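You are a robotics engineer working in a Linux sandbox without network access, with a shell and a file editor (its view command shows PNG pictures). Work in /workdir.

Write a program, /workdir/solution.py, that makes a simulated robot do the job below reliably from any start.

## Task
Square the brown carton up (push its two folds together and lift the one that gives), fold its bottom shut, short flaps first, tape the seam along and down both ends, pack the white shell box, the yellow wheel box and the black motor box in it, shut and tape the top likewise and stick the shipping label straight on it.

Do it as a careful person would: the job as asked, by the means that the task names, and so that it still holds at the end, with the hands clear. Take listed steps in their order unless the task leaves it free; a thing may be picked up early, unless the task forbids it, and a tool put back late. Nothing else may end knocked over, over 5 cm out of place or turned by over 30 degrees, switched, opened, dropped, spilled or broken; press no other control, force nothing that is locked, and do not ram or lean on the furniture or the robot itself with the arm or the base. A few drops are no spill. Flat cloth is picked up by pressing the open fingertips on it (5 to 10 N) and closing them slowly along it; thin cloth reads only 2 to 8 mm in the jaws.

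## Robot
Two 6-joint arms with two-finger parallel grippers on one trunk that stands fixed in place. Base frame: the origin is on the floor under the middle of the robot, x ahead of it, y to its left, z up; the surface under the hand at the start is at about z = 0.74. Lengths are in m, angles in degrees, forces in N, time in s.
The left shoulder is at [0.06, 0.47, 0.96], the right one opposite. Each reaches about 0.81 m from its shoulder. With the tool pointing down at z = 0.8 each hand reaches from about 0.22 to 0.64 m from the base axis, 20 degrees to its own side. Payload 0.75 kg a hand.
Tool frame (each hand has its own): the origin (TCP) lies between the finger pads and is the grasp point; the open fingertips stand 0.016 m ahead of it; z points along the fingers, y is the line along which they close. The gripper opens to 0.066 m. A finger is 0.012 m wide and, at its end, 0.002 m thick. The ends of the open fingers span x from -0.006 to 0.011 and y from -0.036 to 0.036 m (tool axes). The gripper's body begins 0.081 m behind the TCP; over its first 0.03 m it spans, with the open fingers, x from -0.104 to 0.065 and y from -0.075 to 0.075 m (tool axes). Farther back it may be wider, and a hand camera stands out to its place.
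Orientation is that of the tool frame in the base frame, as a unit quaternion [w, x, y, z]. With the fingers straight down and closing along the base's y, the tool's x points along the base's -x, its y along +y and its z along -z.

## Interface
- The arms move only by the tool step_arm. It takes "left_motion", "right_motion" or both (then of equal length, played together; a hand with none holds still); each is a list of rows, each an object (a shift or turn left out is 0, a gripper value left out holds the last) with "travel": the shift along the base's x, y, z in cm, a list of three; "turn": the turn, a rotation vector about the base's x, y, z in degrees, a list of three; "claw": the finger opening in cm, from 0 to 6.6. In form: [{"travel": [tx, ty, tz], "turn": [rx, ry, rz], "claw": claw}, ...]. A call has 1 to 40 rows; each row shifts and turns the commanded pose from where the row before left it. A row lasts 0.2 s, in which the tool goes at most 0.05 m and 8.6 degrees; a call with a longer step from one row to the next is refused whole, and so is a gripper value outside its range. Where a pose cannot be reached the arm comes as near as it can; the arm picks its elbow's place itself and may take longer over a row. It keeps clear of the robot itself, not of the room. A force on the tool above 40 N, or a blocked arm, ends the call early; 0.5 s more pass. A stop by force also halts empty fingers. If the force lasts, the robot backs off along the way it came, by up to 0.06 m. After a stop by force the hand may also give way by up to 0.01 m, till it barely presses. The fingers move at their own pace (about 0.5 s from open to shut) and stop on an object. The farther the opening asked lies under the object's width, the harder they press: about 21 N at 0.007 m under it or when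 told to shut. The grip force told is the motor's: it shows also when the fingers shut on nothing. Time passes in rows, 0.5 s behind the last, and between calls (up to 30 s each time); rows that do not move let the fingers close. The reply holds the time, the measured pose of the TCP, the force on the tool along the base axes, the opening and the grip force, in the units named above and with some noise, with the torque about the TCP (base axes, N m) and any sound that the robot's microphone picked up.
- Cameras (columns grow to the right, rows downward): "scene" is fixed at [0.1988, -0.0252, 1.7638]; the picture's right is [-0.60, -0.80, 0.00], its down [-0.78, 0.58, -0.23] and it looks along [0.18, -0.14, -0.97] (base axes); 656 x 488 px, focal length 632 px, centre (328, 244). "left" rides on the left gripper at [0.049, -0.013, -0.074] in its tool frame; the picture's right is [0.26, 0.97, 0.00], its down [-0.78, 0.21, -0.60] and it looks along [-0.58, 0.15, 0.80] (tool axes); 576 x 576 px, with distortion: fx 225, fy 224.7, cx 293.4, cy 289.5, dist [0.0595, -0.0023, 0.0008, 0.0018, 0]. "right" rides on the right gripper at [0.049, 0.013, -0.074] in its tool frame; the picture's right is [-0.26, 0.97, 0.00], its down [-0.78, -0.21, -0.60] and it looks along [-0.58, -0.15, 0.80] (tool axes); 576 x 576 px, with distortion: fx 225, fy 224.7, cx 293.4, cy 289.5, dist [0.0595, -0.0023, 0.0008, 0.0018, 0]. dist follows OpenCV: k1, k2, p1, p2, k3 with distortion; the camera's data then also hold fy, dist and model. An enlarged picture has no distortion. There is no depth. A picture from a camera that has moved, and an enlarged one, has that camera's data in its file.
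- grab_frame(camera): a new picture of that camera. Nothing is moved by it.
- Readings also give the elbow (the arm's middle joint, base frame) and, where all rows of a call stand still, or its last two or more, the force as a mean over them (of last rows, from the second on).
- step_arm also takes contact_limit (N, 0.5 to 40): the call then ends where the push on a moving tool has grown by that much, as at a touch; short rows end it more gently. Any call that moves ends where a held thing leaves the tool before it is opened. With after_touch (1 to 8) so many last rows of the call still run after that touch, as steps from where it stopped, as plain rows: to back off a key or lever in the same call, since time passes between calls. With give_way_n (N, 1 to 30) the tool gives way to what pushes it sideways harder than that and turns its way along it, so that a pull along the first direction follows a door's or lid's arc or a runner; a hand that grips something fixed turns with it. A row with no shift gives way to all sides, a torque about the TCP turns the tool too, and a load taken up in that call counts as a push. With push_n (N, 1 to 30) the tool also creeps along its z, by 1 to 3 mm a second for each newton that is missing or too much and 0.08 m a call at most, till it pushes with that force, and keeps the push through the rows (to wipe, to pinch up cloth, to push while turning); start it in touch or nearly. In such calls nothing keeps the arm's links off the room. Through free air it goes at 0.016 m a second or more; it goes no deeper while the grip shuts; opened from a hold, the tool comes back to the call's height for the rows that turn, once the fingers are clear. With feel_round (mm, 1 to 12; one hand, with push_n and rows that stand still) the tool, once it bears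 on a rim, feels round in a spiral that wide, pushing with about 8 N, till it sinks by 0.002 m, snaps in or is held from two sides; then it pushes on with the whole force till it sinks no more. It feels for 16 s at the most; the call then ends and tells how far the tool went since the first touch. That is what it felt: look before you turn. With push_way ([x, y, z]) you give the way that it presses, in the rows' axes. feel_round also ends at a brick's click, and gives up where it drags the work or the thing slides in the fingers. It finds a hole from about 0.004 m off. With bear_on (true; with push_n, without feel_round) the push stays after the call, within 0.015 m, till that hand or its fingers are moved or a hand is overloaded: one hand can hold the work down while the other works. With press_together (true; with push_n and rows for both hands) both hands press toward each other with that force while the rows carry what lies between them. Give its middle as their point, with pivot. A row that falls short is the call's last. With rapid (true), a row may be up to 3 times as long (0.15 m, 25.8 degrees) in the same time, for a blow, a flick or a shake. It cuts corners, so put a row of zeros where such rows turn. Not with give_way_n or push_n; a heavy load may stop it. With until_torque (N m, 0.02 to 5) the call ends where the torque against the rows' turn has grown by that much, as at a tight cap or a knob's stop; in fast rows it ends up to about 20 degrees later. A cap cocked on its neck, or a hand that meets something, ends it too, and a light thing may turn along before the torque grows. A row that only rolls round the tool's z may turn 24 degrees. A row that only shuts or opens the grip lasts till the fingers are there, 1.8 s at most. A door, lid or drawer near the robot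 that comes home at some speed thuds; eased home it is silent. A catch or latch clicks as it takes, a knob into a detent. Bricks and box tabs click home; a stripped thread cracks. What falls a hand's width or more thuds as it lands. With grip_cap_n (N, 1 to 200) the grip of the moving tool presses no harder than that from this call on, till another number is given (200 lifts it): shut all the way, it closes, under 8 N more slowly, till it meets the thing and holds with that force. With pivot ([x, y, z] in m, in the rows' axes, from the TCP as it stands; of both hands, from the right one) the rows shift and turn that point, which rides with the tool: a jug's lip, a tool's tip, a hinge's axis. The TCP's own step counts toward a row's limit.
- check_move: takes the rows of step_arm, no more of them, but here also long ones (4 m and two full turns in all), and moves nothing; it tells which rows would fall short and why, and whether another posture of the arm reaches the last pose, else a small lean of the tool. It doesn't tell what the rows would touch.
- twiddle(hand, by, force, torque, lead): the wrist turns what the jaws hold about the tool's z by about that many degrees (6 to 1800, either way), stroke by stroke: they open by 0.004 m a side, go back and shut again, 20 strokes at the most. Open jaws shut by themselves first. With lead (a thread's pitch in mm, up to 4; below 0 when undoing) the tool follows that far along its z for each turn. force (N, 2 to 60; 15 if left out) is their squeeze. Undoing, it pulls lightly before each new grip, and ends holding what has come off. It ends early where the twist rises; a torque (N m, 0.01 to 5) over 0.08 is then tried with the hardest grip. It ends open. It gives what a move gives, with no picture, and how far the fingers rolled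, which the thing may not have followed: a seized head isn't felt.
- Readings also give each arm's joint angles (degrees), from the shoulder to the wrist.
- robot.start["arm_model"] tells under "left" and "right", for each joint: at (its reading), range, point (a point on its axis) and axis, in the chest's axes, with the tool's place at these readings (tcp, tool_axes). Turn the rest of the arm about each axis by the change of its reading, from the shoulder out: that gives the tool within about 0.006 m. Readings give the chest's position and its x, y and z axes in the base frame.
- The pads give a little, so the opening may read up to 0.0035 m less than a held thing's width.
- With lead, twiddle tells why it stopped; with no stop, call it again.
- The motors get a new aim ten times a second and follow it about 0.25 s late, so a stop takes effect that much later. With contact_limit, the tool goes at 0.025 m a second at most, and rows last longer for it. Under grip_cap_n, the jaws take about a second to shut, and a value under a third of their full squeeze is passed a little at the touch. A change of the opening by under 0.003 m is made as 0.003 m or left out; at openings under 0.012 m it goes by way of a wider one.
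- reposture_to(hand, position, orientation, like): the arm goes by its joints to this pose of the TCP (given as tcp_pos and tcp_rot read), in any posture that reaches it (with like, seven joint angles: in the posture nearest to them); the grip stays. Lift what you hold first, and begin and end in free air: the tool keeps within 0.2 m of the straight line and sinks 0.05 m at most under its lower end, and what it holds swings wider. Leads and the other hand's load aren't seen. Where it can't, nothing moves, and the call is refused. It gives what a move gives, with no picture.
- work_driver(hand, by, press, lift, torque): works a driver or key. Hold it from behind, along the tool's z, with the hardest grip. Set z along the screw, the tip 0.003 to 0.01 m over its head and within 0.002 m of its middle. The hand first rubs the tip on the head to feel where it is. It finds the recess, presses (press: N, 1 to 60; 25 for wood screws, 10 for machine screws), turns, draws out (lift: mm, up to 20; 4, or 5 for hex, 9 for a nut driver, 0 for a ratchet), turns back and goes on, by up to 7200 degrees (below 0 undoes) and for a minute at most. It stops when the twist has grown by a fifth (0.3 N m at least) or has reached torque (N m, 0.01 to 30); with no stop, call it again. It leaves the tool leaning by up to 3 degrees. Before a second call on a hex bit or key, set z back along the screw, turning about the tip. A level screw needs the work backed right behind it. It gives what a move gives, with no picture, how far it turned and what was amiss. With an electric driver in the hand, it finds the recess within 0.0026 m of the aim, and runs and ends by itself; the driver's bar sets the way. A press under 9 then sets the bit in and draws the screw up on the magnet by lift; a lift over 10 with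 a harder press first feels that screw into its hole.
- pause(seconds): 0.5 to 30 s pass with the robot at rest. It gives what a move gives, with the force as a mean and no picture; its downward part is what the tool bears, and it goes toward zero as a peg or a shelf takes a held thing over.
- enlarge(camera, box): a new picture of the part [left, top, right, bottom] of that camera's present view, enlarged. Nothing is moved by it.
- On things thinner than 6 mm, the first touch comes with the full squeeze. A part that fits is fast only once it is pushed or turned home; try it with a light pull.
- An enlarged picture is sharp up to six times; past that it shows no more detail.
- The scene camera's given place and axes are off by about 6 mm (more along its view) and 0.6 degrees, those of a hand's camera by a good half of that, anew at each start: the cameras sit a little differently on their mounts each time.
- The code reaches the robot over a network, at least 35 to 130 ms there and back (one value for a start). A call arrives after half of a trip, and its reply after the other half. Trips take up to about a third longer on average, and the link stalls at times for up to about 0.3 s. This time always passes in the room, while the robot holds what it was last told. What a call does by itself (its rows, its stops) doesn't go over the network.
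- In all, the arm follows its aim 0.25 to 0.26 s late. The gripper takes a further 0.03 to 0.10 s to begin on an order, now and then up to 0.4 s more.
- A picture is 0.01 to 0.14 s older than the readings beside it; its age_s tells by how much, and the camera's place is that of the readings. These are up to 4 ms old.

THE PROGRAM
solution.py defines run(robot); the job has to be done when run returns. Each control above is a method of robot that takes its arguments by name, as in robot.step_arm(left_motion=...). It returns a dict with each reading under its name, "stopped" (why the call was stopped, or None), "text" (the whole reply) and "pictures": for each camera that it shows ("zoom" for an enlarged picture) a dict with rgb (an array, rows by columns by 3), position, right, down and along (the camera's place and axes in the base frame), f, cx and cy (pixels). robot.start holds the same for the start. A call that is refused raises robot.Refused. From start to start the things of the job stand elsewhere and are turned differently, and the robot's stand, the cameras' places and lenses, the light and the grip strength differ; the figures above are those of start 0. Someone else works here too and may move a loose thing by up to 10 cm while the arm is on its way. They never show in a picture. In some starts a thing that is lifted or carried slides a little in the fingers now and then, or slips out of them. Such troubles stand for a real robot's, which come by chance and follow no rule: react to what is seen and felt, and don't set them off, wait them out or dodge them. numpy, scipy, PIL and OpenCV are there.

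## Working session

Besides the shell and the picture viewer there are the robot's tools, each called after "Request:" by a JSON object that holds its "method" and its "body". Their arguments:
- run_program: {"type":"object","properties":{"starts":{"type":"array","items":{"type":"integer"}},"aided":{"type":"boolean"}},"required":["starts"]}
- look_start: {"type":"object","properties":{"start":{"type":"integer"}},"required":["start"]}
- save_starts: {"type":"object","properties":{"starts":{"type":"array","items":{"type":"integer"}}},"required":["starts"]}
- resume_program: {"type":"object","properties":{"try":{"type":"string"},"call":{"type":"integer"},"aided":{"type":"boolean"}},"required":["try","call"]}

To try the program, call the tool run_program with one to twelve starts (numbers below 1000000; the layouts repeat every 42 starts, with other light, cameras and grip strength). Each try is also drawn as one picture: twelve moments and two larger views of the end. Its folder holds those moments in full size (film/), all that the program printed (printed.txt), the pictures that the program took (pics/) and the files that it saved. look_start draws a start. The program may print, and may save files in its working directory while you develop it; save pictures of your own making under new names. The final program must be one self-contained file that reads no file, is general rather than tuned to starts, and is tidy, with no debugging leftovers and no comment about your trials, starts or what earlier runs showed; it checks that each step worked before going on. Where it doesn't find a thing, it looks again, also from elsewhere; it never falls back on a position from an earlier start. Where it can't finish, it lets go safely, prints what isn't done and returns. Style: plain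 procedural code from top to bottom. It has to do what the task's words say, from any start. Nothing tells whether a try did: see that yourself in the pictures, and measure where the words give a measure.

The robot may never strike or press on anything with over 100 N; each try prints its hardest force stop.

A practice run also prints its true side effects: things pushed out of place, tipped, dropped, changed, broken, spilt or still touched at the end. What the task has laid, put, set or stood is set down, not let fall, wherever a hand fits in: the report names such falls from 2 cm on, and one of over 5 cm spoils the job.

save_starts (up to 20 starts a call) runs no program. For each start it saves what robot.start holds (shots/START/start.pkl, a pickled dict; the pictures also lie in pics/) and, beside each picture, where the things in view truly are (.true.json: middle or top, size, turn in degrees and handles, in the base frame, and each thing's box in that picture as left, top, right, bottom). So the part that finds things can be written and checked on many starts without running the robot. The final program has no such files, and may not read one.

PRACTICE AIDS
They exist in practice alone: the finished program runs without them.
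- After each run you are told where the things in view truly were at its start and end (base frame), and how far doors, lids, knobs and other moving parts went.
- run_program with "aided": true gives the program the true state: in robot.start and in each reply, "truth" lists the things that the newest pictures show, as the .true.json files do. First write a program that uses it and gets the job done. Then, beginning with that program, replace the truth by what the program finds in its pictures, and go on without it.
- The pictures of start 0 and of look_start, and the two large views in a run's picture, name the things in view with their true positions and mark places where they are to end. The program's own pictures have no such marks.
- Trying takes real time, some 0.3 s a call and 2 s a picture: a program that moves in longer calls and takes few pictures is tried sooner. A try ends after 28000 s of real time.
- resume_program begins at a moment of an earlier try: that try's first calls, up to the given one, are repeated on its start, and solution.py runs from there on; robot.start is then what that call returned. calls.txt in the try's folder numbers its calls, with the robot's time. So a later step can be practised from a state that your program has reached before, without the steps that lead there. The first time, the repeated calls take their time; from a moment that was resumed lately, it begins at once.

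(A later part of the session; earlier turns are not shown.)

Request:
{"method": "run_program", "body": {"starts": [1,2,3,4,7,9,12,14,21,26,38], "aided": true}}

```text
start 1: the program ran to its end; ended at 995 s after 598 calls; force stops 0; side effects: none; picture: runs/128_start1/film.png
truly, at the start (base frame, m): brown carton middle [0.42, -0.148, 0.742], turned -91.0 degrees; white shell box middle [0.48, 0.03, 0.774], turned -6.0 degrees; brown carton inside top [0.376, -0.147, 0.818], turned -91.0 degrees; yellow wheel box middle [0.301, 0.154, 0.755], turned -90.0 degrees; black motor box middle [0.416, 0.271, 0.758], turned -38.0 degrees; shipping label middle [0.533, 0.178, 0.815], turned -86.0 degrees; brown carton left bottom flap middle [0.336, -0.112, 0.748], turned to 0.0 degrees (shut 90.0, open 0.0); brown carton front bottom flap middle [0.331, -0.147, 0.742], turned to 0.0 degrees (shut 90.0, open 0.0); brown carton left wall middle [0.421, -0.113, 0.748], turned to 2.0 degrees (shut 90.0, open 0.0); brown carton left top flap middle [0.506, -0.114, 0.748], turned to 0.0 degrees (shut 90.0, open 0.0); brown carton back bottom flap middle [0.329, -0.296, 0.751], turned to 0.0 degrees (shut 90.0, open 0.0); brown carton front top flap middle [0.509, -0.149, 0.742], turned to 0.0 degrees (shut 90.0, open 0.0); brown carton back wall middle [0.418, -0.298, 0.751], turned to 178.0 degrees (shut 90.0, open 0.0); brown carton back top flap middle [0.507, -0.299, 0.751], turned to 0.0 degrees (shut 90.0, open 0.0); label feeder middle [0.571, 0.181, 0.777], turned -86.0 degrees; carton leaflet middle [0.752, -0.056, 0.873], turned -92.0 degrees
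truly, at the end (base frame, m): brown carton middle [0.308, -0.211, 0.792], turned 139.0 degrees; white shell box middle [0.334, -0.17, 0.781], turned -41.0 degrees; brown carton inside top [0.358, -0.153, 0.748], turned 139.0 degrees; yellow wheel box middle [0.346, -0.095, 0.762], turned -45.0 degrees; black motor box middle [0.418, -0.164, 0.765], turned -41.0 degrees; shipping label middle [0.533, 0.178, 0.815], turned -86.0 degrees; brown carton front top flap middle [0.327, -0.19, 0.868], turned to 48.4 degrees (shut 90.0, open 0.0); brown carton left top flap middle [0.411, -0.201, 0.84], turned to 88.3 degrees (shut 90.0, open 0.0); red tote middle [0.425, 0.47, 0.754], turned -90.0 degrees; brown carton left wall middle [0.441, -0.225, 0.792], turned to 88.1 degrees (shut 90.0, open 0.0); brown carton back top flap middle [0.386, -0.114, 0.868], turned to 49.7 degrees (shut 90.0, open 0.0); red tape gun middle [0.526, -0.262, 0.789], turned -141.0 degrees; brown carton right top flap middle [0.302, -0.102, 0.84], turned to 88.4 degrees (shut 90.0, open 0.0); brown carton front bottom flap middle [0.333, -0.182, 0.742], turned to 90.0 degrees (shut 90.0, open 0.0); brown carton left bottom flap middle [0.411, -0.201, 0.745], turned to 89.7 degrees (shut 90.0, open 0.0)
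truly, parts that move: brown carton left bottom flap turns from 90 (shut) to 0 (open) degrees: 0 at the start, 0 to 111.2 on the way, 89.7 at the end; brown carton front bottom flap turns from 90 (shut) to 0 (open) degrees: 0 at the start, 0 to 90.3 on the way, 90 at the end; brown carton left wall turns from 90 (shut) to 0 (open) degrees: 2 at the start, 2 to 135 on the way, 88.1 at the end; brown carton left top flap turns from 90 (shut) to 0 (open) degrees: 0 at the start, 0 to 107.2 on the way, 88.3 at the end; brown carton back bottom flap turns from 90 (shut) to 0 (open) degrees: 0 at the start, -9.7 to 90.3 on the way, 90 at the end; brown carton front top flap turns from 90 (shut) to 0 (open) degrees: 0 at the start, -100.3 to 90.4 on the way, 48.4 at the end; brown carton back wall turns from 90 (shut) to 0 (open) degrees: 178 at the start, 45 to 178 on the way, 91.9 at the end; brown carton back top flap turns from 90 (shut) to 0 (open) degrees: 0 at the start, -96.7 to 90 on the way, 49.7 at the end
## END call 598 rss 357

start 2: the program ran to its end; ended at 1119 s after 628 calls; force stops 1, the hardest at 40 N; side effects: none; picture: runs/128_start2/film.png
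truly, at the start (base frame, m): brown carton middle [0.361, -0.221, 0.742], turned -95.0 degrees; white shell box middle [0.459, -0.053, 0.774], turned -176.0 degrees; brown carton inside top [0.317, -0.217, 0.818], turned -95.0 degrees; yellow wheel box middle [0.319, -0.005, 0.755], turned -122.0 degrees; black motor box middle [0.43, 0.104, 0.758], turned 174.0 degrees; shipping label middle [0.535, 0.117, 0.815], turned -91.0 degrees; brown carton back top flap middle [0.435, -0.379, 0.751], turned to 0.0 degrees (shut 90.0, open 0.0); brown carton back wall middle [0.347, -0.37, 0.751], turned to 178.0 degrees (shut 90.0, open 0.0); brown carton back bottom flap middle [0.259, -0.362, 0.751], turned to 0.0 degrees (shut 90.0, open 0.0); brown carton front top flap middle [0.45, -0.23, 0.742], turned to 0.0 degrees (shut 90.0, open 0.0); brown carton left top flap middle [0.449, -0.194, 0.748], turned to 0.0 degrees (shut 90.0, open 0.0); red tape gun middle [0.439, -0.599, 0.769], turned 7.0 degrees; brown carton left wall middle [0.365, -0.186, 0.748], turned to 2.0 degrees (shut 90.0, open 0.0); brown carton left bottom flap middle [0.28, -0.178, 0.748], turned to 0.0 degrees (shut 90.0, open 0.0); label feeder middle [0.573, 0.116, 0.777], turned -91.0 degrees; brown carton front bottom flap middle [0.273, -0.213, 0.742], turned to 0.0 degrees (shut 90.0, open 0.0)
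truly, at the end (base frame, m): brown carton middle [0.313, -0.204, 0.792], turned 137.0 degrees; white shell box middle [0.346, -0.167, 0.781], turned 139.0 degrees; brown carton inside top [0.365, -0.147, 0.748], turned 137.0 degrees; yellow wheel box middle [0.353, -0.09, 0.762], turned -46.0 degrees; black motor box middle [0.424, -0.164, 0.765], turned 137.0 degrees; shipping label middle [0.394, -0.113, 0.845], turned -133.0 degrees; brown carton front top flap middle [0.339, -0.175, 0.843], turned to 90.0 degrees (shut 90.0, open 0.0); brown carton left top flap middle [0.418, -0.197, 0.839], turned to 89.8 degrees (shut 90.0, open 0.0); red tote middle [0.425, 0.37, 0.754], turned -90.0 degrees; brown carton left wall middle [0.447, -0.222, 0.792], turned to 89.5 degrees (shut 90.0, open 0.0); brown carton back top flap middle [0.39, -0.118, 0.843], turned to 90.1 degrees (shut 90.0, open 0.0); red tape gun middle [0.439, -0.6, 0.769], turned 7.0 degrees; brown carton right top flap middle [0.31, -0.097, 0.839], turned to 89.8 degrees (shut 90.0, open 0.0); brown carton left bottom flap middle [0.418, -0.197, 0.745], turned to 89.7 degrees (shut 90.0, open 0.0); brown carton front bottom flap middle [0.339, -0.176, 0.742], turned to 90.0 degrees (shut 90.0, open 0.0)
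truly, parts that move: brown carton back top flap turns from 90 (shut) to 0 (open) degrees: 0 at the start, -95.9 to 90.3 on the way, 90.1 at the end; brown carton back wall turns from 90 (shut) to 0 (open) degrees: 178 at the start, 45 to 178 on the way, 90.5 at the end; brown carton back bottom flap turns from 90 (shut) to 0 (open) degrees: 0 at the start, -8 to 90.4 on the way, 90 at the end; brown carton front top flap turns from 90 (shut) to 0 (open) degrees: 0 at the start, -99.4 to 90.4 on the way, 90 at the end; brown carton left top flap turns from 90 (shut) to 0 (open) degrees: 0 at the start, 0 to 104.6 on the way, 89.8 at the end; brown carton left wall turns from 90 (shut) to 0 (open) degrees: 2 at the start, 2 to 135 on the way, 89.5 at the end; brown carton left bottom flap turns from 90 (shut) to 0 (open) degrees: 0 at the start, 0 to 108.3 on the way, 89.7 at the end; brown carton front bottom flap turns from 90 (shut) to 0 (open) degrees: 0 at the start, 0 to 90.3 on the way, 90 at the end
## END call 627 rss 353

start 3: the program ran to its end; ended at 1070 s after 621 calls; force stops 1, the hardest at 40 N; side effects: none; picture: runs/128_start3/film.png
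truly, at the start (base frame, m): brown carton middle [0.366, -0.119, 0.742], turned -95.0 degrees; white shell box middle [0.295, 0.126, 0.774], turned -87.0 degrees; brown carton inside top [0.322, -0.115, 0.818], turned -95.0 degrees; yellow wheel box middle [0.393, 0.131, 0.755], turned -79.0 degrees; black motor box middle [0.405, 0.278, 0.758], turned 31.0 degrees; shipping label middle [0.486, 0.157, 0.815], turned -92.0 degrees; brown carton left wall middle [0.369, -0.084, 0.748], turned to 2.0 degrees (shut 90.0, open 0.0); brown carton left bottom flap middle [0.284, -0.077, 0.748], turned to 0.0 degrees (shut 90.0, open 0.0); brown carton front bottom flap middle [0.278, -0.112, 0.742], turned to 0.0 degrees (shut 90.0, open 0.0); brown carton left top flap middle [0.454, -0.091, 0.748], turned to 0.0 degrees (shut 90.0, open 0.0); brown carton back wall middle [0.354, -0.268, 0.751], turned to 178.0 degrees (shut 90.0, open 0.0); brown carton back bottom flap middle [0.265, -0.261, 0.751], turned to 0.0 degrees (shut 90.0, open 0.0); brown carton front top flap middle [0.455, -0.126, 0.742], turned to 0.0 degrees (shut 90.0, open 0.0); brown carton back top flap middle [0.442, -0.276, 0.751], turned to 0.0 degrees (shut 90.0, open 0.0); label feeder middle [0.524, 0.156, 0.777], turned -92.0 degrees
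truly, at the end (base frame, m): brown carton middle [0.282, -0.224, 0.792], turned 136.0 degrees; white shell box middle [0.319, -0.187, 0.781], turned -44.0 degrees; brown carton inside top [0.335, -0.169, 0.748], turned 136.0 degrees; yellow wheel box middle [0.328, -0.112, 0.762], turned -45.0 degrees; shipping label middle [0.362, -0.136, 0.845], turned -134.0 degrees; brown carton front top flap middle [0.308, -0.197, 0.843], turned to 90.1 degrees (shut 90.0, open 0.0); brown carton left top flap middle [0.387, -0.219, 0.839], turned to 90.0 degrees (shut 90.0, open 0.0); red tote middle [0.375, 0.47, 0.754], turned -90.0 degrees; red tape gun middle [0.391, -0.502, 0.769], turned 8.0 degrees; brown carton left wall middle [0.415, -0.245, 0.792], turned to 88.7 degrees (shut 90.0, open 0.0); brown carton back top flap middle [0.36, -0.139, 0.843], turned to 90.3 degrees (shut 90.0, open 0.0); brown carton right top flap middle [0.281, -0.116, 0.839], turned to 90.0 degrees (shut 90.0, open 0.0); brown carton left bottom flap middle [0.386, -0.219, 0.745], turned to 89.7 degrees (shut 90.0, open 0.0); brown carton front bottom flap middle [0.308, -0.197, 0.742], turned to 90.0 degrees (shut 90.0, open 0.0); brown carton back wall middle [0.386, -0.111, 0.792], turned to 91.3 degrees (shut 90.0, open 0.0)
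truly, parts that move: brown carton left wall turns from 90 (shut) to 0 (open) degrees: 2 at the start, 2 to 135 on the way, 88.7 at the end; brown carton left bottom flap turns from 90 (shut) to 0 (open) degrees: 0 at the start, 0 to 107.8 on the way, 89.7 at the end; brown carton front bottom flap turns from 90 (shut) to 0 (open) degrees: 0 at the start, 0 to 90.3 on the way, 90 at the end; brown carton left top flap turns from 90 (shut) to 0 (open) degrees: 0 at the start, 0 to 107.4 on the way, 90 at the end; brown carton back wall turns from 90 (shut) to 0 (open) degrees: 178 at the start, 45 to 178 on the way, 91.3 at the end; brown carton back bottom flap turns from 90 (shut) to 0 (open) degrees: 0 at the start, -10 to 90.4 on the way, 90 at the end; brown carton front top flap turns from 90 (shut) to 0 (open) degrees: 0 at the start, -105 to 90.4 on the way, 90.1 at the end; brown carton back top flap turns from 90 (shut) to 0 (open) degrees: 0 at the start, -100 to 90.3 on the way, 90.3 at the end
## END call 621 rss 356

start 4: the program ran to its end; ended at 1185 s after 685 calls; force stops 0; side effects: none; picture: runs/128_start4/film.png
truly, at the start (base frame, m): brown carton middle [0.436, -0.081, 0.742], turned -98.0 degrees; white shell box middle [0.432, 0.1, 0.774], turned 12.0 degrees; brown carton inside top [0.392, -0.074, 0.818], turned -98.0 degrees; yellow wheel box middle [0.379, 0.215, 0.755], turned 3.0 degrees; black motor box middle [0.36, 0.282, 0.758], turned 162.0 degrees; shipping label middle [0.539, 0.233, 0.815], turned -90.0 degrees; brown carton left bottom flap middle [0.357, -0.033, 0.748], turned to 0.0 degrees (shut 90.0, open 0.0); brown carton front bottom flap middle [0.348, -0.068, 0.742], turned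 to 0.0 degrees (shut 90.0, open 0.0); brown carton back bottom flap middle [0.326, -0.216, 0.751], turned to 0.0 degrees (shut 90.0, open 0.0); brown carton left wall middle [0.441, -0.046, 0.748], turned to 2.0 degrees (shut 90.0, open 0.0); brown carton back wall middle [0.414, -0.229, 0.751], turned to 178.0 degrees (shut 90.0, open 0.0); label feeder middle [0.577, 0.232, 0.777], turned -90.0 degrees; brown carton left top flap middle [0.525, -0.058, 0.748], turned to 0.0 degrees (shut 90.0, open 0.0); brown carton front top flap middle [0.524, -0.093, 0.742], turned to 0.0 degrees (shut 90.0, open 0.0); brown carton back top flap middle [0.502, -0.242, 0.751], turned to 0.0 degrees (shut 90.0, open 0.0)
truly, at the end (base frame, m): brown carton middle [0.297, -0.211, 0.792], turned 137.0 degrees; yellow wheel box middle [0.342, -0.094, 0.762], turned -42.0 degrees; shipping label middle [0.377, -0.123, 0.845], turned -133.0 degrees; brown carton front top flap middle [0.323, -0.183, 0.843], turned to 90.1 degrees (shut 90.0, open 0.0); brown carton left top flap middle [0.404, -0.204, 0.839], turned to 89.9 degrees (shut 90.0, open 0.0); red tote middle [0.475, 0.52, 0.754], turned -90.0 degrees; brown carton left wall middle [0.432, -0.231, 0.792], turned to 90.4 degrees (shut 90.0, open 0.0); red tape gun middle [0.487, -0.451, 0.769], turned 13.0 degrees; brown carton back top flap middle [0.376, -0.127, 0.843], turned to 90.2 degrees (shut 90.0, open 0.0); gold trophy middle [0.355, -0.685, 0.777], turned -84.0 degrees; silver trophy middle [0.445, -0.685, 0.777], turned -99.0 degrees
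truly, parts that move: brown carton left bottom flap turns from 90 (shut) to 0 (open) degrees: 0 at the start, 0 to 110.2 on the way, 89.7 at the end; brown carton front bottom flap turns from 90 (shut) to 0 (open) degrees: 0 at the start, 0 to 90.3 on the way, 90 at the end; brown carton back bottom flap turns from 90 (shut) to 0 (open) degrees: 0 at the start, -9 to 90.3 on the way, 90 at the end; brown carton left wall turns from 90 (shut) to 0 (open) degrees: 2 at the start, 2 to 135 on the way, 90.4 at the end; brown carton back wall turns from 90 (shut) to 0 (open) degrees: 178 at the start, 45 to 178 on the way, 89.6 at the end; brown carton left top flap turns from 90 (shut) to 0 (open) degrees: 0 at the start, 0 to 106.6 on the way, 89.9 at the end; brown carton front top flap turns from 90 (shut) to 0 (open) degrees: 0 at the start, -100.5 to 90.4 on the way, 90.1 at the end; brown carton back top flap turns from 90 (shut) to 0 (open) degrees: 0 at the start, -96.5 to 90.3 on the way, 90.2 at the end
## END call 685 rss 360

start 7: the program ran to its end; ended at 986 s after 576 calls; force stops 19, the hardest at 51 N; side effects: none; picture: runs/128_start7/film.png
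truly, at the start (base frame, m): brown carton middle [0.314, -0.123, 0.742], turned -86.0 degrees; white shell box middle [0.343, 0.065, 0.774], turned 6.0 degrees; brown carton inside top [0.269, -0.126, 0.818], turned -86.0 degrees; yellow wheel box middle [0.3, 0.183, 0.755], turned -28.0 degrees; black motor box middle [0.482, 0.03, 0.758], turned -54.0 degrees; shipping label middle [0.46, 0.205, 0.815], turned -102.0 degrees; label feeder middle [0.497, 0.197, 0.777], turned -102.0 degrees; brown carton left wall middle [0.312, -0.088, 0.748], turned to 2.0 degrees (shut 90.0, open 0.0); brown carton left top flap middle [0.396, -0.082, 0.748], turned to 0.0 degrees (shut 90.0, open 0.0); brown carton left bottom flap middle [0.227, -0.094, 0.748], turned to 0.0 degrees (shut 90.0, open 0.0); brown carton front top flap middle [0.402, -0.117, 0.742], turned to 0.0 degrees (shut 90.0, open 0.0); brown carton back wall middle [0.324, -0.273, 0.751], turned to 178.0 degrees (shut 90.0, open 0.0); brown carton front bottom flap middle [0.225, -0.129, 0.742], turned to 0.0 degrees (shut 90.0, open 0.0); brown carton back top flap middle [0.413, -0.267, 0.751], turned to 0.0 degrees (shut 90.0, open 0.0); brown carton back bottom flap middle [0.235, -0.278, 0.751], turned to 0.0 degrees (shut 90.0, open 0.0); carton leaflet middle [0.648, -0.138, 0.873], turned -85.0 degrees
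truly, at the end (base frame, m): brown carton middle [0.357, -0.295, 0.793], turned 114.0 degrees; white shell box middle [0.4, -0.266, 0.781], turned -71.0 degrees; brown carton inside top [0.427, -0.263, 0.748], turned 114.0 degrees; yellow wheel box middle [0.446, -0.204, 0.762], turned -78.0 degrees; black motor box middle [0.474, -0.304, 0.765], turned -71.0 degrees; shipping label middle [0.46, 0.205, 0.815], turned -102.0 degrees; brown carton front top flap middle [0.355, -0.296, 0.881], turned to -4.0 degrees (shut 90.0, open 0.0); brown carton left top flap middle [0.474, -0.366, 0.877], turned to 1.5 degrees (shut 90.0, open 0.0); brown carton back top flap middle [0.496, -0.236, 0.881], turned to 4.1 degrees (shut 90.0, open 0.0); brown carton right top flap middle [0.382, -0.164, 0.877], turned to 1.4 degrees (shut 90.0, open 0.0); red tote middle [0.375, 0.47, 0.754], turned -90.0 degrees; brown carton left wall middle [0.474, -0.367, 0.792], turned to 91.3 degrees (shut 90.0, open 0.0); red tape gun middle [0.39, -0.502, 0.769], turned 7.0 degrees; brown carton front bottom flap middle [0.392, -0.279, 0.742], turned to 89.9 degrees (shut 90.0, open 0.0); brown carton left bottom flap middle [0.459, -0.332, 0.745], turned to 89.7 degrees (shut 90.0, open 0.0); brown carton right wall middle [0.382, -0.163, 0.792], turned to 91.3 degrees (shut 90.0, open 0.0)
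truly, parts that move: brown carton left wall turns from 90 (shut) to 0 (open) degrees: 2 at the start, 2 to 135 on the way, 91.3 at the end; brown carton left top flap turns from 90 (shut) to 0 (open) degrees: 0 at the start, 0 to 2.4 on the way, 1.5 at the end; brown carton left bottom flap turns from 90 (shut) to 0 (open) degrees: 0 at the start, 0 to 106.6 on the way, 89.7 at the end; brown carton front top flap turns from 90 (shut) to 0 (open) degrees: 0 at the start, -100.4 to 15.2 on the way, -4 at the end; brown carton back wall turns from 90 (shut) to 0 (open) degrees: 178 at the start, 45 to 178 on the way, 88.7 at the end; brown carton front bottom flap turns from 90 (shut) to 0 (open) degrees: 0 at the start, 0 to 90.3 on the way, 89.9 at the end; brown carton back top flap turns from 90 (shut) to 0 (open) degrees: 0 at the start, -92.6 to 23.4 on the way, 4.1 at the end; brown carton back bottom flap turns from 90 (shut) to 0 (open) degrees: 0 at the start, -8.7 to 90.4 on the way, 89.9 at the end
## END call 576 rss 356

start 9: the program ran to its end; ended at 1315 s after 761 calls; force stops 2, the hardest at 40 N; side effects: none; picture: runs/128_start9/film.png
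truly, at the start (base frame, m): brown carton middle [0.464, -0.081, 0.742], turned -95.0 degrees; white shell box middle [0.408, 0.108, 0.774], turned -3.0 degrees; brown carton inside top [0.419, -0.078, 0.818], turned -95.0 degrees; yellow wheel box middle [0.281, 0.266, 0.755], turned -107.0 degrees; black motor box middle [0.425, 0.248, 0.758], turned 49.0 degrees; shipping label middle [0.534, 0.211, 0.815], turned -96.0 degrees; brown carton left bottom flap middle [0.382, -0.039, 0.748], turned to 0.0 degrees (shut 90.0, open 0.0); brown carton front bottom flap middle [0.375, -0.074, 0.742], turned to 0.0 degrees (shut 90.0, open 0.0); label feeder middle [0.572, 0.207, 0.777], turned -96.0 degrees; brown carton back bottom flap middle [0.363, -0.223, 0.751], turned to 0.0 degrees (shut 90.0, open 0.0); brown carton left wall middle [0.467, -0.046, 0.748], turned to 2.0 degrees (shut 90.0, open 0.0); brown carton back wall middle [0.451, -0.231, 0.751], turned to 178.0 degrees (shut 90.0, open 0.0); brown carton left top flap middle [0.552, -0.053, 0.748], turned to 0.0 degrees (shut 90.0, open 0.0); brown carton front top flap middle [0.552, -0.089, 0.742], turned to 0.0 degrees (shut 90.0, open 0.0); red tote middle [0.425, 0.52, 0.754], turned -90.0 degrees; brown carton back top flap middle [0.54, -0.238, 0.751], turned to 0.0 degrees (shut 90.0, open 0.0)
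truly, at the end (base frame, m): brown carton middle [0.303, -0.204, 0.792], turned 141.0 degrees; white shell box middle [0.333, -0.162, 0.781], turned -39.0 degrees; brown carton inside top [0.352, -0.144, 0.748], turned 141.0 degrees; yellow wheel box middle [0.338, -0.086, 0.762], turned 135.0 degrees; black motor box middle [0.411, -0.154, 0.765], turned -40.0 degrees; shipping label middle [0.379, -0.111, 0.845], turned -129.0 degrees; brown carton front top flap middle [0.327, -0.174, 0.843], turned to 90.0 degrees (shut 90.0, open 0.0); brown carton left top flap middle [0.406, -0.19, 0.839], turned to 89.9 degrees (shut 90.0, open 0.0); red tape gun middle [0.437, -0.447, 0.769], turned 13.0 degrees; red tote middle [0.425, 0.52, 0.754], turned -90.0 degrees; brown carton left wall middle [0.436, -0.213, 0.792], turned to 87.8 degrees (shut 90.0, open 0.0); brown carton back top flap middle [0.372, -0.111, 0.843], turned to 90.2 degrees (shut 90.0, open 0.0); brown carton right top flap middle [0.293, -0.095, 0.839], turned to 89.9 degrees (shut 90.0, open 0.0); gold trophy middle [0.305, -0.685, 0.777], turned -84.0 degrees; silver trophy middle [0.395, -0.685, 0.777], turned -99.0 degrees; brown carton front bottom flap middle [0.327, -0.174, 0.742], turned to 90.0 degrees (shut 90.0, open 0.0)
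truly, parts that move: brown carton left bottom flap turns from 90 (shut) to 0 (open) degrees: 0 at the start, 0 to 111.9 on the way, 89.7 at the end; brown carton front bottom flap turns from 90 (shut) to 0 (open) degrees: 0 at the start, 0 to 90.3 on the way, 90 at the end; brown carton back bottom flap turns from 90 (shut) to 0 (open) degrees: 0 at the start, -8.2 to 90.4 on the way, 90 at the end; brown carton left wall turns from 90 (shut) to 0 (open) degrees: 2 at the start, 2 to 135 on the way, 87.8 at the end; brown carton back wall turns from 90 (shut) to 0 (open) degrees: 178 at the start, 45 to 178 on the way, 92.2 at the end; brown carton left top flap turns from 90 (shut) to 0 (open) degrees: 0 at the start, 0 to 107 on the way, 89.9 at the end; brown carton front top flap turns from 90 (shut) to 0 (open) degrees: 0 at the start, -98.8 to 90.4 on the way, 90 at the end; brown carton back top flap turns from 90 (shut) to 0 (open) degrees: 0 at the start, -96 to 90.3 on the way, 90.2 at the end
## END call 761 rss 355

start 12: the program ran to its end; ended at 1124 s after 646 calls; force stops 0; side effects: none; picture: runs/128_start12/film.png
truly, at the start (base frame, m): brown carton middle [0.382, -0.13, 0.742], turned -73.0 degrees; white shell box middle [0.361, 0.043, 0.774], turned 0.0 degrees; brown carton inside top [0.339, -0.143, 0.818], turned -73.0 degrees; yellow wheel box middle [0.399, 0.179, 0.755], turned 62.0 degrees; black motor box middle [0.26, 0.238, 0.758], turned -179.0 degrees; shipping label middle [0.499, 0.14, 0.815], turned -101.0 degrees; brown carton back wall middle [0.425, -0.274, 0.751], turned to 178.0 degrees (shut 90.0, open 0.0); brown carton left wall middle [0.372, -0.097, 0.748], turned to 2.0 degrees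 (shut 90.0, open 0.0); brown carton front bottom flap middle [0.297, -0.156, 0.742], turned to 0.0 degrees (shut 90.0, open 0.0); brown carton back bottom flap middle [0.34, -0.3, 0.751], turned to 0.0 degrees (shut 90.0, open 0.0); brown carton left bottom flap middle [0.29, -0.121, 0.748], turned to 0.0 degrees (shut 90.0, open 0.0); brown carton front top flap middle [0.467, -0.105, 0.742], turned to 0.0 degrees (shut 90.0, open 0.0); brown carton back top flap middle [0.51, -0.248, 0.751], turned to 0.0 degrees (shut 90.0, open 0.0); brown carton left top flap middle [0.453, -0.072, 0.748], turned to 0.0 degrees (shut 90.0, open 0.0); red tape gun middle [0.439, -0.499, 0.769], turned 7.0 degrees; label feeder middle [0.536, 0.133, 0.777], turned -101.0 degrees
truly, at the end (base frame, m): brown carton middle [0.291, -0.228, 0.792], turned 137.0 degrees; white shell box middle [0.323, -0.188, 0.781], turned -44.0 degrees; brown carton inside top [0.344, -0.173, 0.748], turned 137.0 degrees; yellow wheel box middle [0.333, -0.111, 0.762], turned -44.0 degrees; black motor box middle [0.406, -0.186, 0.765], turned -44.0 degrees; shipping label middle [0.37, -0.138, 0.845], turned -133.0 degrees; brown carton front top flap middle [0.317, -0.201, 0.843], turned to 90.1 degrees (shut 90.0, open 0.0); brown carton left top flap middle [0.394, -0.222, 0.839], turned to 90.0 degrees (shut 90.0, open 0.0); red tote middle [0.425, 0.47, 0.754], turned -90.0 degrees; brown carton left wall middle [0.423, -0.247, 0.792], turned to 87.4 degrees (shut 90.0, open 0.0); red tape gun middle [0.435, -0.504, 0.769], turned 7.0 degrees; brown carton back top flap middle [0.365, -0.14, 0.843], turned to 90.3 degrees (shut 90.0, open 0.0); brown carton right top flap middle [0.289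, -0.119, 0.839], turned to 90.0 degrees (shut 90.0, open 0.0); brown carton left bottom flap middle [0.394, -0.222, 0.745], turned to 89.7 degrees (shut 90.0, open 0.0); brown carton front bottom flap middle [0.317, -0.201, 0.742], turned to 90.0 degrees (shut 90.0, open 0.0); brown carton back wall middle [0.391, -0.112, 0.792], turned to 92.6 degrees (shut 90.0, open 0.0)
truly, parts that move: brown carton back wall turns from 90 (shut) to 0 (open) degrees: 178 at the start, 45 to 178 on the way, 92.6 at the end; brown carton left wall turns from 90 (shut) to 0 (open) degrees: 2 at the start, 2 to 135 on the way, 87.4 at the end; brown carton front bottom flap turns from 90 (shut) to 0 (open) degrees: 0 at the start, 0 to 90.3 on the way, 90 at the end; brown carton back bottom flap turns from 90 (shut) to 0 (open) degrees: 0 at the start, -9.5 to 90.4 on the way, 90 at the end; brown carton left bottom flap turns from 90 (shut) to 0 (open) degrees: 0 at the start, 0 to 107 on the way, 89.7 at the end; brown carton front top flap turns from 90 (shut) to 0 (open) degrees: 0 at the start, -103.7 to 90.4 on the way, 90.1 at the end; brown carton back top flap turns from 90 (shut) to 0 (open) degrees: 0 at the start, -95.1 to 90.3 on the way, 90.3 at the end; brown carton left top flap turns from 90 (shut) to 0 (open) degrees: 0 at the start, 0 to 106.8 on the way, 90 at the end
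## END call 646 rss 356

start 14: the program ran to its end; ended at 1370 s after 942 calls; force stops 9, the hardest at 54 N; side effects: none; picture: runs/128_start14/film.png
truly, at the start (base frame, m): brown carton middle [0.39, -0.121, 0.742], turned -58.0 degrees; white shell box middle [0.392, 0.086, 0.774], turned -177.0 degrees; brown carton inside top [0.352, -0.145, 0.818], turned -58.0 degrees; yellow wheel box middle [0.31, 0.215, 0.755], turned 171.0 degrees; black motor box middle [0.261, 0.08, 0.758], turned 85.0 degrees; shipping label middle [0.522, 0.175, 0.815], turned -80.0 degrees; brown carton left bottom flap middle [0.3, -0.136, 0.748], turned to 0.0 degrees (shut 90.0, open 0.0); brown carton front bottom flap middle [0.315, -0.168, 0.742], turned to 0.0 degrees (shut 90.0, open 0.0); brown carton left wall middle [0.372, -0.092, 0.748], turned to 2.0 degrees (shut 90.0, open 0.0); brown carton left top flap middle [0.444, -0.047, 0.748], turned to 0.0 degrees (shut 90.0, open 0.0); brown carton back bottom flap middle [0.394, -0.296, 0.751], turned to 0.0 degrees (shut 90.0, open 0.0); brown carton front top flap middle [0.466, -0.074, 0.742], turned to 0.0 degrees (shut 90.0, open 0.0); brown carton back wall middle [0.47, -0.249, 0.751], turned to 178.0 degrees (shut 90.0, open 0.0); label feeder middle [0.559, 0.181, 0.777], turned -80.0 degrees; brown carton back top flap middle [0.545, -0.202, 0.751], turned to 0.0 degrees (shut 90.0, open 0.0)
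truly, at the end (base frame, m): brown carton middle [0.373, -0.281, 0.792], turned 118.0 degrees; white shell box middle [0.421, -0.251, 0.781], turned 115.0 degrees; brown carton inside top [0.441, -0.245, 0.748], turned 118.0 degrees; yellow wheel box middle [0.456, -0.18, 0.762], turned 108.0 degrees; black motor box middle [0.503, -0.281, 0.765], turned 117.0 degrees; shipping label middle [0.522, 0.175, 0.815], turned -80.0 degrees; brown carton front top flap middle [0.407, -0.263, 0.843], turned to 90.2 degrees (shut 90.0, open 0.0); brown carton left top flap middle [0.475, -0.309, 0.839], turned to 89.9 degrees (shut 90.0, open 0.0); red tote middle [0.425, 0.47, 0.754], turned -90.0 degrees; brown carton back top flap middle [0.474, -0.226, 0.843], turned to 90.2 degrees (shut 90.0, open 0.0); brown carton right top flap middle [0.406, -0.179, 0.839], turned to 89.9 degrees (shut 90.0, open 0.0); brown carton left wall middle [0.493, -0.343, 0.792], turned to 89.7 degrees (shut 90.0, open 0.0); red tape gun middle [0.444, -0.499, 0.769], turned 7.0 degrees; brown carton front bottom flap middle [0.407, -0.263, 0.742], turned to 90.0 degrees (shut 90.0, open 0.0); brown carton left bottom flap middle [0.475, -0.309, 0.745], turned to 89.7 degrees (shut 90.0, open 0.0); brown carton right wall middle [0.388, -0.146, 0.792], turned to 89.7 degrees (shut 90.0, open 0.0)
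truly, parts that move: brown carton left bottom flap turns from 90 (shut) to 0 (open) degrees: 0 at the start, 0 to 112 on the way, 89.7 at the end; brown carton front bottom flap turns from 90 (shut) to 0 (open) degrees: 0 at the start, 0 to 90.3 on the way, 90 at the end; brown carton left wall turns from 90 (shut) to 0 (open) degrees: 2 at the start, 2 to 135 on the way, 89.7 at the end; brown carton left top flap turns from 90 (shut) to 0 (open) degrees: 0 at the start, 0 to 106.5 on the way, 89.9 at the end; brown carton back bottom flap turns from 90 (shut) to 0 (open) degrees: 0 at the start, -9.4 to 90.4 on the way, 90 at the end; brown carton front top flap turns from 90 (shut) to 0 (open) degrees: 0 at the start, -102.5 to 90.4 on the way, 90.2 at the end; brown carton back wall turns from 90 (shut) to 0 (open) degrees: 178 at the start, 45 to 178 on the way, 90.3 at the end; brown carton back top flap turns from 90 (shut) to 0 (open) degrees: 0 at the start, -95.5 to 90.3 on the way, 90.2 at the end
## END call 942 rss 360

start 21: the program ran to its end; ended at 1268 s after 753 calls; force stops 1, the hardest at 40 N; side effects: none; picture: runs/128_start21/film.png
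truly, at the start (base frame, m): brown carton middle [0.412, -0.087, 0.742], turned -78.0 degrees; white shell box middle [0.464, 0.119, 0.774], turned -174.0 degrees; brown carton inside top [0.369, -0.096, 0.818], turned -78.0 degrees; yellow wheel box middle [0.383, 0.248, 0.755], turned -106.0 degrees; black motor box middle [0.228, 0.215, 0.758], turned 52.0 degrees; shipping label middle [0.46, 0.245, 0.815], turned -95.0 degrees; brown carton left bottom flap middle [0.322, -0.07, 0.748], turned to 0.0 degrees (shut 90.0, open 0.0); brown carton front bottom flap middle [0.325, -0.105, 0.742], turned to 0.0 degrees (shut 90.0, open 0.0); brown carton left wall middle [0.405, -0.053, 0.748], turned to 2.0 degrees (shut 90.0, open 0.0); brown carton back bottom flap middle [0.356, -0.252, 0.751], turned to 0.0 degrees (shut 90.0, open 0.0); brown carton left top flap middle [0.488, -0.036, 0.748], turned to 0.0 degrees (shut 90.0, open 0.0); brown carton back wall middle [0.443, -0.234, 0.751], turned to 178.0 degrees (shut 90.0, open 0.0); brown carton front top flap middle [0.499, -0.069, 0.742], turned to 0.0 degrees (shut 90.0, open 0.0); label feeder middle [0.498, 0.241, 0.777], turned -95.0 degrees; brown carton back top flap middle [0.53, -0.216, 0.751], turned to 0.0 degrees (shut 90.0, open 0.0); carton leaflet middle [0.699, 0.032, 0.873], turned -84.0 degrees
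truly, at the end (base frame, m): brown carton middle [0.279, -0.211, 0.792], turned 137.0 degrees; white shell box middle [0.32, -0.174, 0.781], turned 137.0 degrees; brown carton inside top [0.331, -0.155, 0.748], turned 137.0 degrees; yellow wheel box middle [0.328, -0.1, 0.762], turned -48.0 degrees; black motor box middle [0.399, -0.173, 0.765], turned 137.0 degrees; shipping label middle [0.363, -0.125, 0.845], turned -134.0 degrees; red tape gun middle [0.387, -0.448, 0.769], turned 11.0 degrees; brown carton left top flap middle [0.388, -0.206, 0.839], turned to 89.9 degrees (shut 90.0, open 0.0); brown carton front top flap middle [0.305, -0.183, 0.843], turned to 90.1 degrees (shut 90.0, open 0.0); red tote middle [0.375, 0.52, 0.754], turned -90.0 degrees; brown carton left wall middle [0.415, -0.233, 0.792], turned to 91.9 degrees (shut 90.0, open 0.0); brown carton back top flap middle [0.361, -0.13, 0.843], turned to 90.2 degrees (shut 90.0, open 0.0); brown carton right top flap middle [0.279, -0.107, 0.839], turned to 89.9 degrees (shut 90.0, open 0.0); silver trophy middle [0.345, -0.685, 0.777], turned -99.0 degrees; gold trophy middle [0.255, -0.685, 0.777], turned -84.0 degrees; label feeder middle [0.498, 0.241, 0.777], turned -95.0 degrees
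truly, parts that move: brown carton left bottom flap turns from 90 (shut) to 0 (open) degrees: 0 at the start, 0 to 112.1 on the way, 89.7 at the end; brown carton front bottom flap turns from 90 (shut) to 0 (open) degrees: 0 at the start, -0.1 to 90.3 on the way, 90 at the end; brown carton left wall turns from 90 (shut) to 0 (open) degrees: 2 at the start, 2 to 135 on the way, 91.9 at the end; brown carton back bottom flap turns from 90 (shut) to 0 (open) degrees: 0 at the start, -8.2 to 90.3 on the way, 90 at the end; brown carton left top flap turns from 90 (shut) to 0 (open) degrees: 0 at the start, 0 to 106.9 on the way, 89.9 at the end; brown carton back wall turns from 90 (shut) to 0 (open) degrees: 178 at the start, 45 to 178 on the way, 88.1 at the end; brown carton front top flap turns from 90 (shut) to 0 (open) degrees: 0 at the start, -96.8 to 90.4 on the way, 90.1 at the end; brown carton back top flap turns from 90 (shut) to 0 (open) degrees: 0 at the start, -95.3 to 90.3 on the way, 90.2 at the end
## END call 753 rss 360

start 26: the program ran to its end; ended at 1124 s after 681 calls; force stops 1, the hardest at 40 N; side effects: none; picture: runs/128_start26/film.png
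truly, at the start (base frame, m): brown carton middle [0.425, -0.076, 0.742], turned -77.0 degrees; white shell box middle [0.478, 0.109, 0.774], turned -9.0 degrees; brown carton inside top [0.382, -0.086, 0.818], turned -77.0 degrees; yellow wheel box middle [0.299, 0.1, 0.755], turned 115.0 degrees; black motor box middle [0.343, 0.216, 0.758], turned -21.0 degrees; shipping label middle [0.468, 0.228, 0.815], turned -70.0 degrees; brown carton left bottom flap middle [0.335, -0.061, 0.748], turned to 0.0 degrees (shut 90.0, open 0.0); brown carton front bottom flap middle [0.338, -0.096, 0.742], turned to 0.0 degrees (shut 90.0, open 0.0); brown carton left wall middle [0.417, -0.042, 0.748], turned to 2.0 degrees (shut 90.0, open 0.0); brown carton back bottom flap middle [0.371, -0.242, 0.751], turned to 0.0 degrees (shut 90.0, open 0.0); label feeder middle [0.504, 0.241, 0.777], turned -70.0 degrees; brown carton back wall middle [0.458, -0.223, 0.751], turned to 178.0 degrees (shut 90.0, open 0.0); brown carton left top flap middle [0.5, -0.024, 0.748], turned to 0.0 degrees (shut 90.0, open 0.0); brown carton front top flap middle [0.512, -0.057, 0.742], turned to 0.0 degrees (shut 90.0, open 0.0); brown carton back top flap middle [0.545, -0.203, 0.751], turned to 0.0 degrees (shut 90.0, open 0.0); red tote middle [0.425, 0.52, 0.754], turned -90.0 degrees
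truly, at the end (base frame, m): brown carton middle [0.288, -0.218, 0.792], turned 137.0 degrees; white shell box middle [0.323, -0.178, 0.781], turned -42.0 degrees; brown carton inside top [0.34, -0.162, 0.748], turned 137.0 degrees; yellow wheel box middle [0.335, -0.104, 0.762], turned 133.0 degrees; black motor box middle [0.405, -0.176, 0.765], turned -43.0 degrees; shipping label middle [0.369, -0.135, 0.845], turned -133.0 degrees; brown carton front top flap middle [0.314, -0.19, 0.843], turned to 90.1 degrees (shut 90.0, open 0.0); brown carton left top flap middle [0.395, -0.212, 0.839], turned to 90.0 degrees (shut 90.0, open 0.0); red tape gun middle [0.441, -0.445, 0.769], turned 11.0 degrees; red tote middle [0.425, 0.52, 0.754], turned -90.0 degrees; brown carton left wall middle [0.423, -0.238, 0.792], turned to 90.6 degrees (shut 90.0, open 0.0); brown carton back top flap middle [0.367, -0.135, 0.843], turned to 90.3 degrees (shut 90.0, open 0.0); brown carton right top flap middle [0.286, -0.113, 0.839], turned to 90.0 degrees (shut 90.0, open 0.0); gold trophy middle [0.305, -0.685, 0.777], turned -84.0 degrees; brown carton left bottom flap middle [0.395, -0.212, 0.745], turned to 89.7 degrees (shut 90.0, open 0.0); label feeder middle [0.504, 0.241, 0.777], turned -70.0 degrees
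truly, parts that move: brown carton left bottom flap turns from 90 (shut) to 0 (open) degrees: 0 at the start, 0 to 107.5 on the way, 89.7 at the end; brown carton front bottom flap turns from 90 (shut) to 0 (open) degrees: 0 at the start, 0 to 90.3 on the way, 90 at the end; brown carton left wall turns from 90 (shut) to 0 (open) degrees: 2 at the start, 2 to 135 on the way, 90.6 at the end; brown carton back bottom flap turns from 90 (shut) to 0 (open) degrees: 0 at the start, -9.1 to 90.4 on the way, 90 at the end; brown carton back wall turns from 90 (shut) to 0 (open) degrees: 178 at the start, 45 to 178 on the way, 89.4 at the end; brown carton left top flap turns from 90 (shut) to 0 (open) degrees: 0 at the start, 0 to 105.1 on the way, 90 at the end; brown carton front top flap turns from 90 (shut) to 0 (open) degrees: 0 at the start, -99.1 to 90.4 on the way, 90.1 at the end; brown carton back top flap turns from 90 (shut) to 0 (open) degrees: 0 at the start, -95.5 to 90.3 on the way, 90.3 at the end
## END call 680 rss 357

start 38: the program ran to its end; ended at 1205 s after 737 calls; force stops 0; side effects: none; picture: runs/128_start38/film.png
truly, at the start (base frame, m): white shell box middle [0.371, -0.023, 0.774], turned 0.0 degrees; brown carton inside top [0.428, -0.198, 0.818], turned -111.0 degrees; yellow wheel box middle [0.326, 0.048, 0.755], turned 178.0 degrees; black motor box middle [0.279, 0.186, 0.758], turned -110.0 degrees; shipping label middle [0.513, 0.105, 0.815], turned -92.0 degrees; brown carton left wall middle [0.483, -0.181, 0.748], turned to 2.0 degrees (shut 90.0, open 0.0); brown carton front bottom flap middle [0.387, -0.181, 0.742], turned to 0.0 degrees (shut 90.0, open 0.0); brown carton left bottom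 flap middle [0.404, -0.15, 0.748], turned to 0.0 degrees (shut 90.0, open 0.0); brown carton back wall middle [0.415, -0.353, 0.751], turned to 178.0 degrees (shut 90.0, open 0.0); brown carton back bottom flap middle [0.332, -0.321, 0.751], turned to 0.0 degrees (shut 90.0, open 0.0); brown carton left top flap middle [0.562, -0.212, 0.748], turned to 0.0 degrees (shut 90.0, open 0.0); brown carton front top flap middle [0.553, -0.246, 0.742], turned to 0.0 degrees (shut 90.0, open 0.0); brown carton back top flap middle [0.498, -0.386, 0.751], turned to 0.0 degrees (shut 90.0, open 0.0); label feeder middle [0.551, 0.104, 0.777], turned -92.0 degrees; carton leaflet middle [0.769, -0.057, 0.873], turned -99.0 degrees; red tape gun middle [0.439, -0.599, 0.769], turned 7.0 degrees
truly, at the end (base frame, m): brown carton middle [0.285, -0.231, 0.792], turned 136.0 degrees; white shell box middle [0.319, -0.192, 0.781], turned -44.0 degrees; brown carton inside top [0.339, -0.176, 0.748], turned 136.0 degrees; yellow wheel box middle [0.329, -0.116, 0.762], turned 133.0 degrees; black motor box middle [0.399, -0.192, 0.765], turned 135.0 degrees; shipping label middle [0.367, -0.146, 0.845], turned -134.0 degrees; brown carton front top flap middle [0.312, -0.204, 0.843], turned to 90.0 degrees (shut 90.0, open 0.0); brown carton left top flap middle [0.388, -0.226, 0.839], turned to 90.0 degrees (shut 90.0, open 0.0); red tote middle [0.425, 0.37, 0.754], turned -90.0 degrees; brown carton left wall middle [0.417, -0.251, 0.792], turned to 87.4 degrees (shut 90.0, open 0.0); brown carton back top flap middle [0.361, -0.144, 0.843], turned to 90.3 degrees (shut 90.0, open 0.0); brown carton right top flap middle [0.285, -0.121, 0.839], turned to 90.0 degrees (shut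 90.0, open 0.0); brown carton left bottom flap middle [0.388, -0.226, 0.745], turned to 89.7 degrees (shut 90.0, open 0.0); red tape gun middle [0.441, -0.603, 0.769], turned 7.0 degrees; brown carton front bottom flap middle [0.312, -0.204, 0.742], turned to 90.0 degrees (shut 90.0, open 0.0); brown carton back wall middle [0.388, -0.116, 0.792], turned to 92.6 degrees (shut 90.0, open 0.0)
truly, parts that move: brown carton left wall turns from 90 (shut) to 0 (open) degrees: 2 at the start, 2 to 135 on the way, 87.4 at the end; brown carton front bottom flap turns from 90 (shut) to 0 (open) degrees: 0 at the start, 0 to 90.3 on the way, 90 at the end; brown carton left bottom flap turns from 90 (shut) to 0 (open) degrees: 0 at the start, 0 to 110.1 on the way, 89.7 at the end; brown carton back wall turns from 90 (shut) to 0 (open) degrees: 178 at the start, 45 to 178 on the way, 92.6 at the end; brown carton back bottom flap turns from 90 (shut) to 0 (open) degrees: 0 at the start, -8.9 to 90.3 on the way, 90 at the end; brown carton left top flap turns from 90 (shut) to 0 (open) degrees: 0 at the start, 0 to 107.6 on the way, 90 at the end; brown carton front top flap turns from 90 (shut) to 0 (open) degrees: 0 at the start, -104.4 to 90.4 on the way, 90 at the end; brown carton back top flap turns from 90 (shut) to 0 (open) degrees: 0 at the start, -98.3 to 90.3 on the way, 90.3 at the end
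## END call 737 rss 355
```

```bash
cd /workdir; for d in runs/128_*; do echo "== $d $(grep -c '!! call' $d/log.txt) $(grep MARK $d/log.txt | sed 's/## MARK //; s/ call / /; s/ t=.*//' | grep -v '^get_bear\|^crease\|^tape_far\|^tape_top\|^catch_short_flaps True\|^put_gun\|^fetch_gun True\|^lay_over\|^stand_up True\|^take_label\|^lay_label'| tr '\n' ',' | cut -c1-420)"; grep "Stopped\|broken off\|Error\|END" $d/log.txt | cut -c1-120; done
```

```text
== runs/128_start1 2 clear_table 80,place_flat 97,square_up 111,square 115,stand 135,shut True 201,lay_tape True 287,seal 311,stand 346,turn_over 346,pack 435,shut True 505,lay_tape False 527,
Taping broken off: the gun has slipped.
Stopped, as the gun can't be found. Not done: shutting and taping the top, sticking the label on.
## END call 598 rss 357
== runs/128_start12 2 clear_table 75,place_flat 108,square_up 122,square 126,stand 143,shut True 210,lay_tape True 291,seal 314,stand 345,turn_over 345,pack 424,shut True 492,lay_tape True 573,seal 597,stick_label True 640,
## END call 646 rss 356
== runs/128_start14 13 clear_table 81,place_flat 117,square_up 131,square 136,stand 151,shut True 218,lay_tape True 302,seal 325,stand 357,turn_over 357,pack 437,catch_short_flaps False 462,shut False 462,catch_short_flaps False 493,shut False 493,shut True 566,lay_tape True 704,shut True 766,lay_tape True 901,
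Stopped, as the carton doesn't stay shut. Not done: shutting and taping the top, sticking the label on.
## END call 942 rss 360
== runs/128_start2 3 clear_table 74,place_flat 93,square_up 106,square 110,stand 124,shut True 188,lay_tape True 277,seal 299,stand 328,turn_over 328,pack 409,shut True 473,lay_tape True 556,seal 579,stick_label True 621,
## END call 627 rss 353
== runs/128_start21 3 clear_table 76,place_flat 107,square_up 120,square 125,stand 142,shut True 206,lay_tape False 268,shut True 306,lay_tape True 393,seal 413,stand 446,turn_over 446,pack 528,shut True 596,lay_tape True 679,seal 703,stick_label True 747,
Taping broken off: the tape doesn't take.
## END call 753 rss 360
== runs/128_start26 3 clear_table 77,place_flat 107,square_up 121,square 126,stand 143,shut True 210,lay_tape True 311,seal 333,stand 367,turn_over 367,pack 456,shut True 523,lay_tape True 607,seal 629,stick_label True 674,
## END call 680 rss 357
== runs/128_start3 3 clear_table 76,place_flat 97,square_up 108,square 112,stand 130,shut True 191,lay_tape True 276,seal 301,stand 333,turn_over 333,pack 413,shut True 476,lay_tape True 553,seal 574,stick_label True 617,
## END call 621 rss 356
== runs/128_start38 2 clear_table 86,place_flat 147,square_up 161,square 166,stand 182,shut True 248,lay_tape True 333,seal 356,stand 388,turn_over 388,pack 470,shut True 534,lay_tape True 665,seal 689,stick_label True 732,
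## END call 737 rss 355
== runs/128_start4 2 clear_table 76,place_flat 97,square_up 114,place_flat 119,square_up 133,place_flat 137,square_up 151,square 155,stand 172,shut True 240,lay_tape True 322,seal 347,stand 382,turn_over 382,pack 461,shut True 528,lay_tape True 613,seal 638,stick_label True 680,
## END call 685 rss 360
== runs/128_start7 20 clear_table 77,place_flat 97,square_up 110,square 114,stand 132,shut True 199,lay_tape True 287,seal 309,stand 340,turn_over 340,pack 422,catch_short_flaps False 447,shut False 447,catch_short_flaps False 500,shut False 500,catch_short_flaps False 532,shut False 532,catch_short_flaps False 564,shut False 564,
Stopped, as the carton doesn't stay shut. Not done: shutting and taping the top, sticking the label on.
## END call 576 rss 356
== runs/128_start9 5 clear_table 95,place_flat 116,square_up 130,square 135,stand 154,shut True 221,lay_tape True 307,seal 331,stand 365,turn_over 365,pack 450,shut True 519,lay_tape False 550,shut True 594,lay_tape True 682,seal 707,stick_label True 755,
Taping broken off: the strip has torn.
## END call 761 rss 355
```

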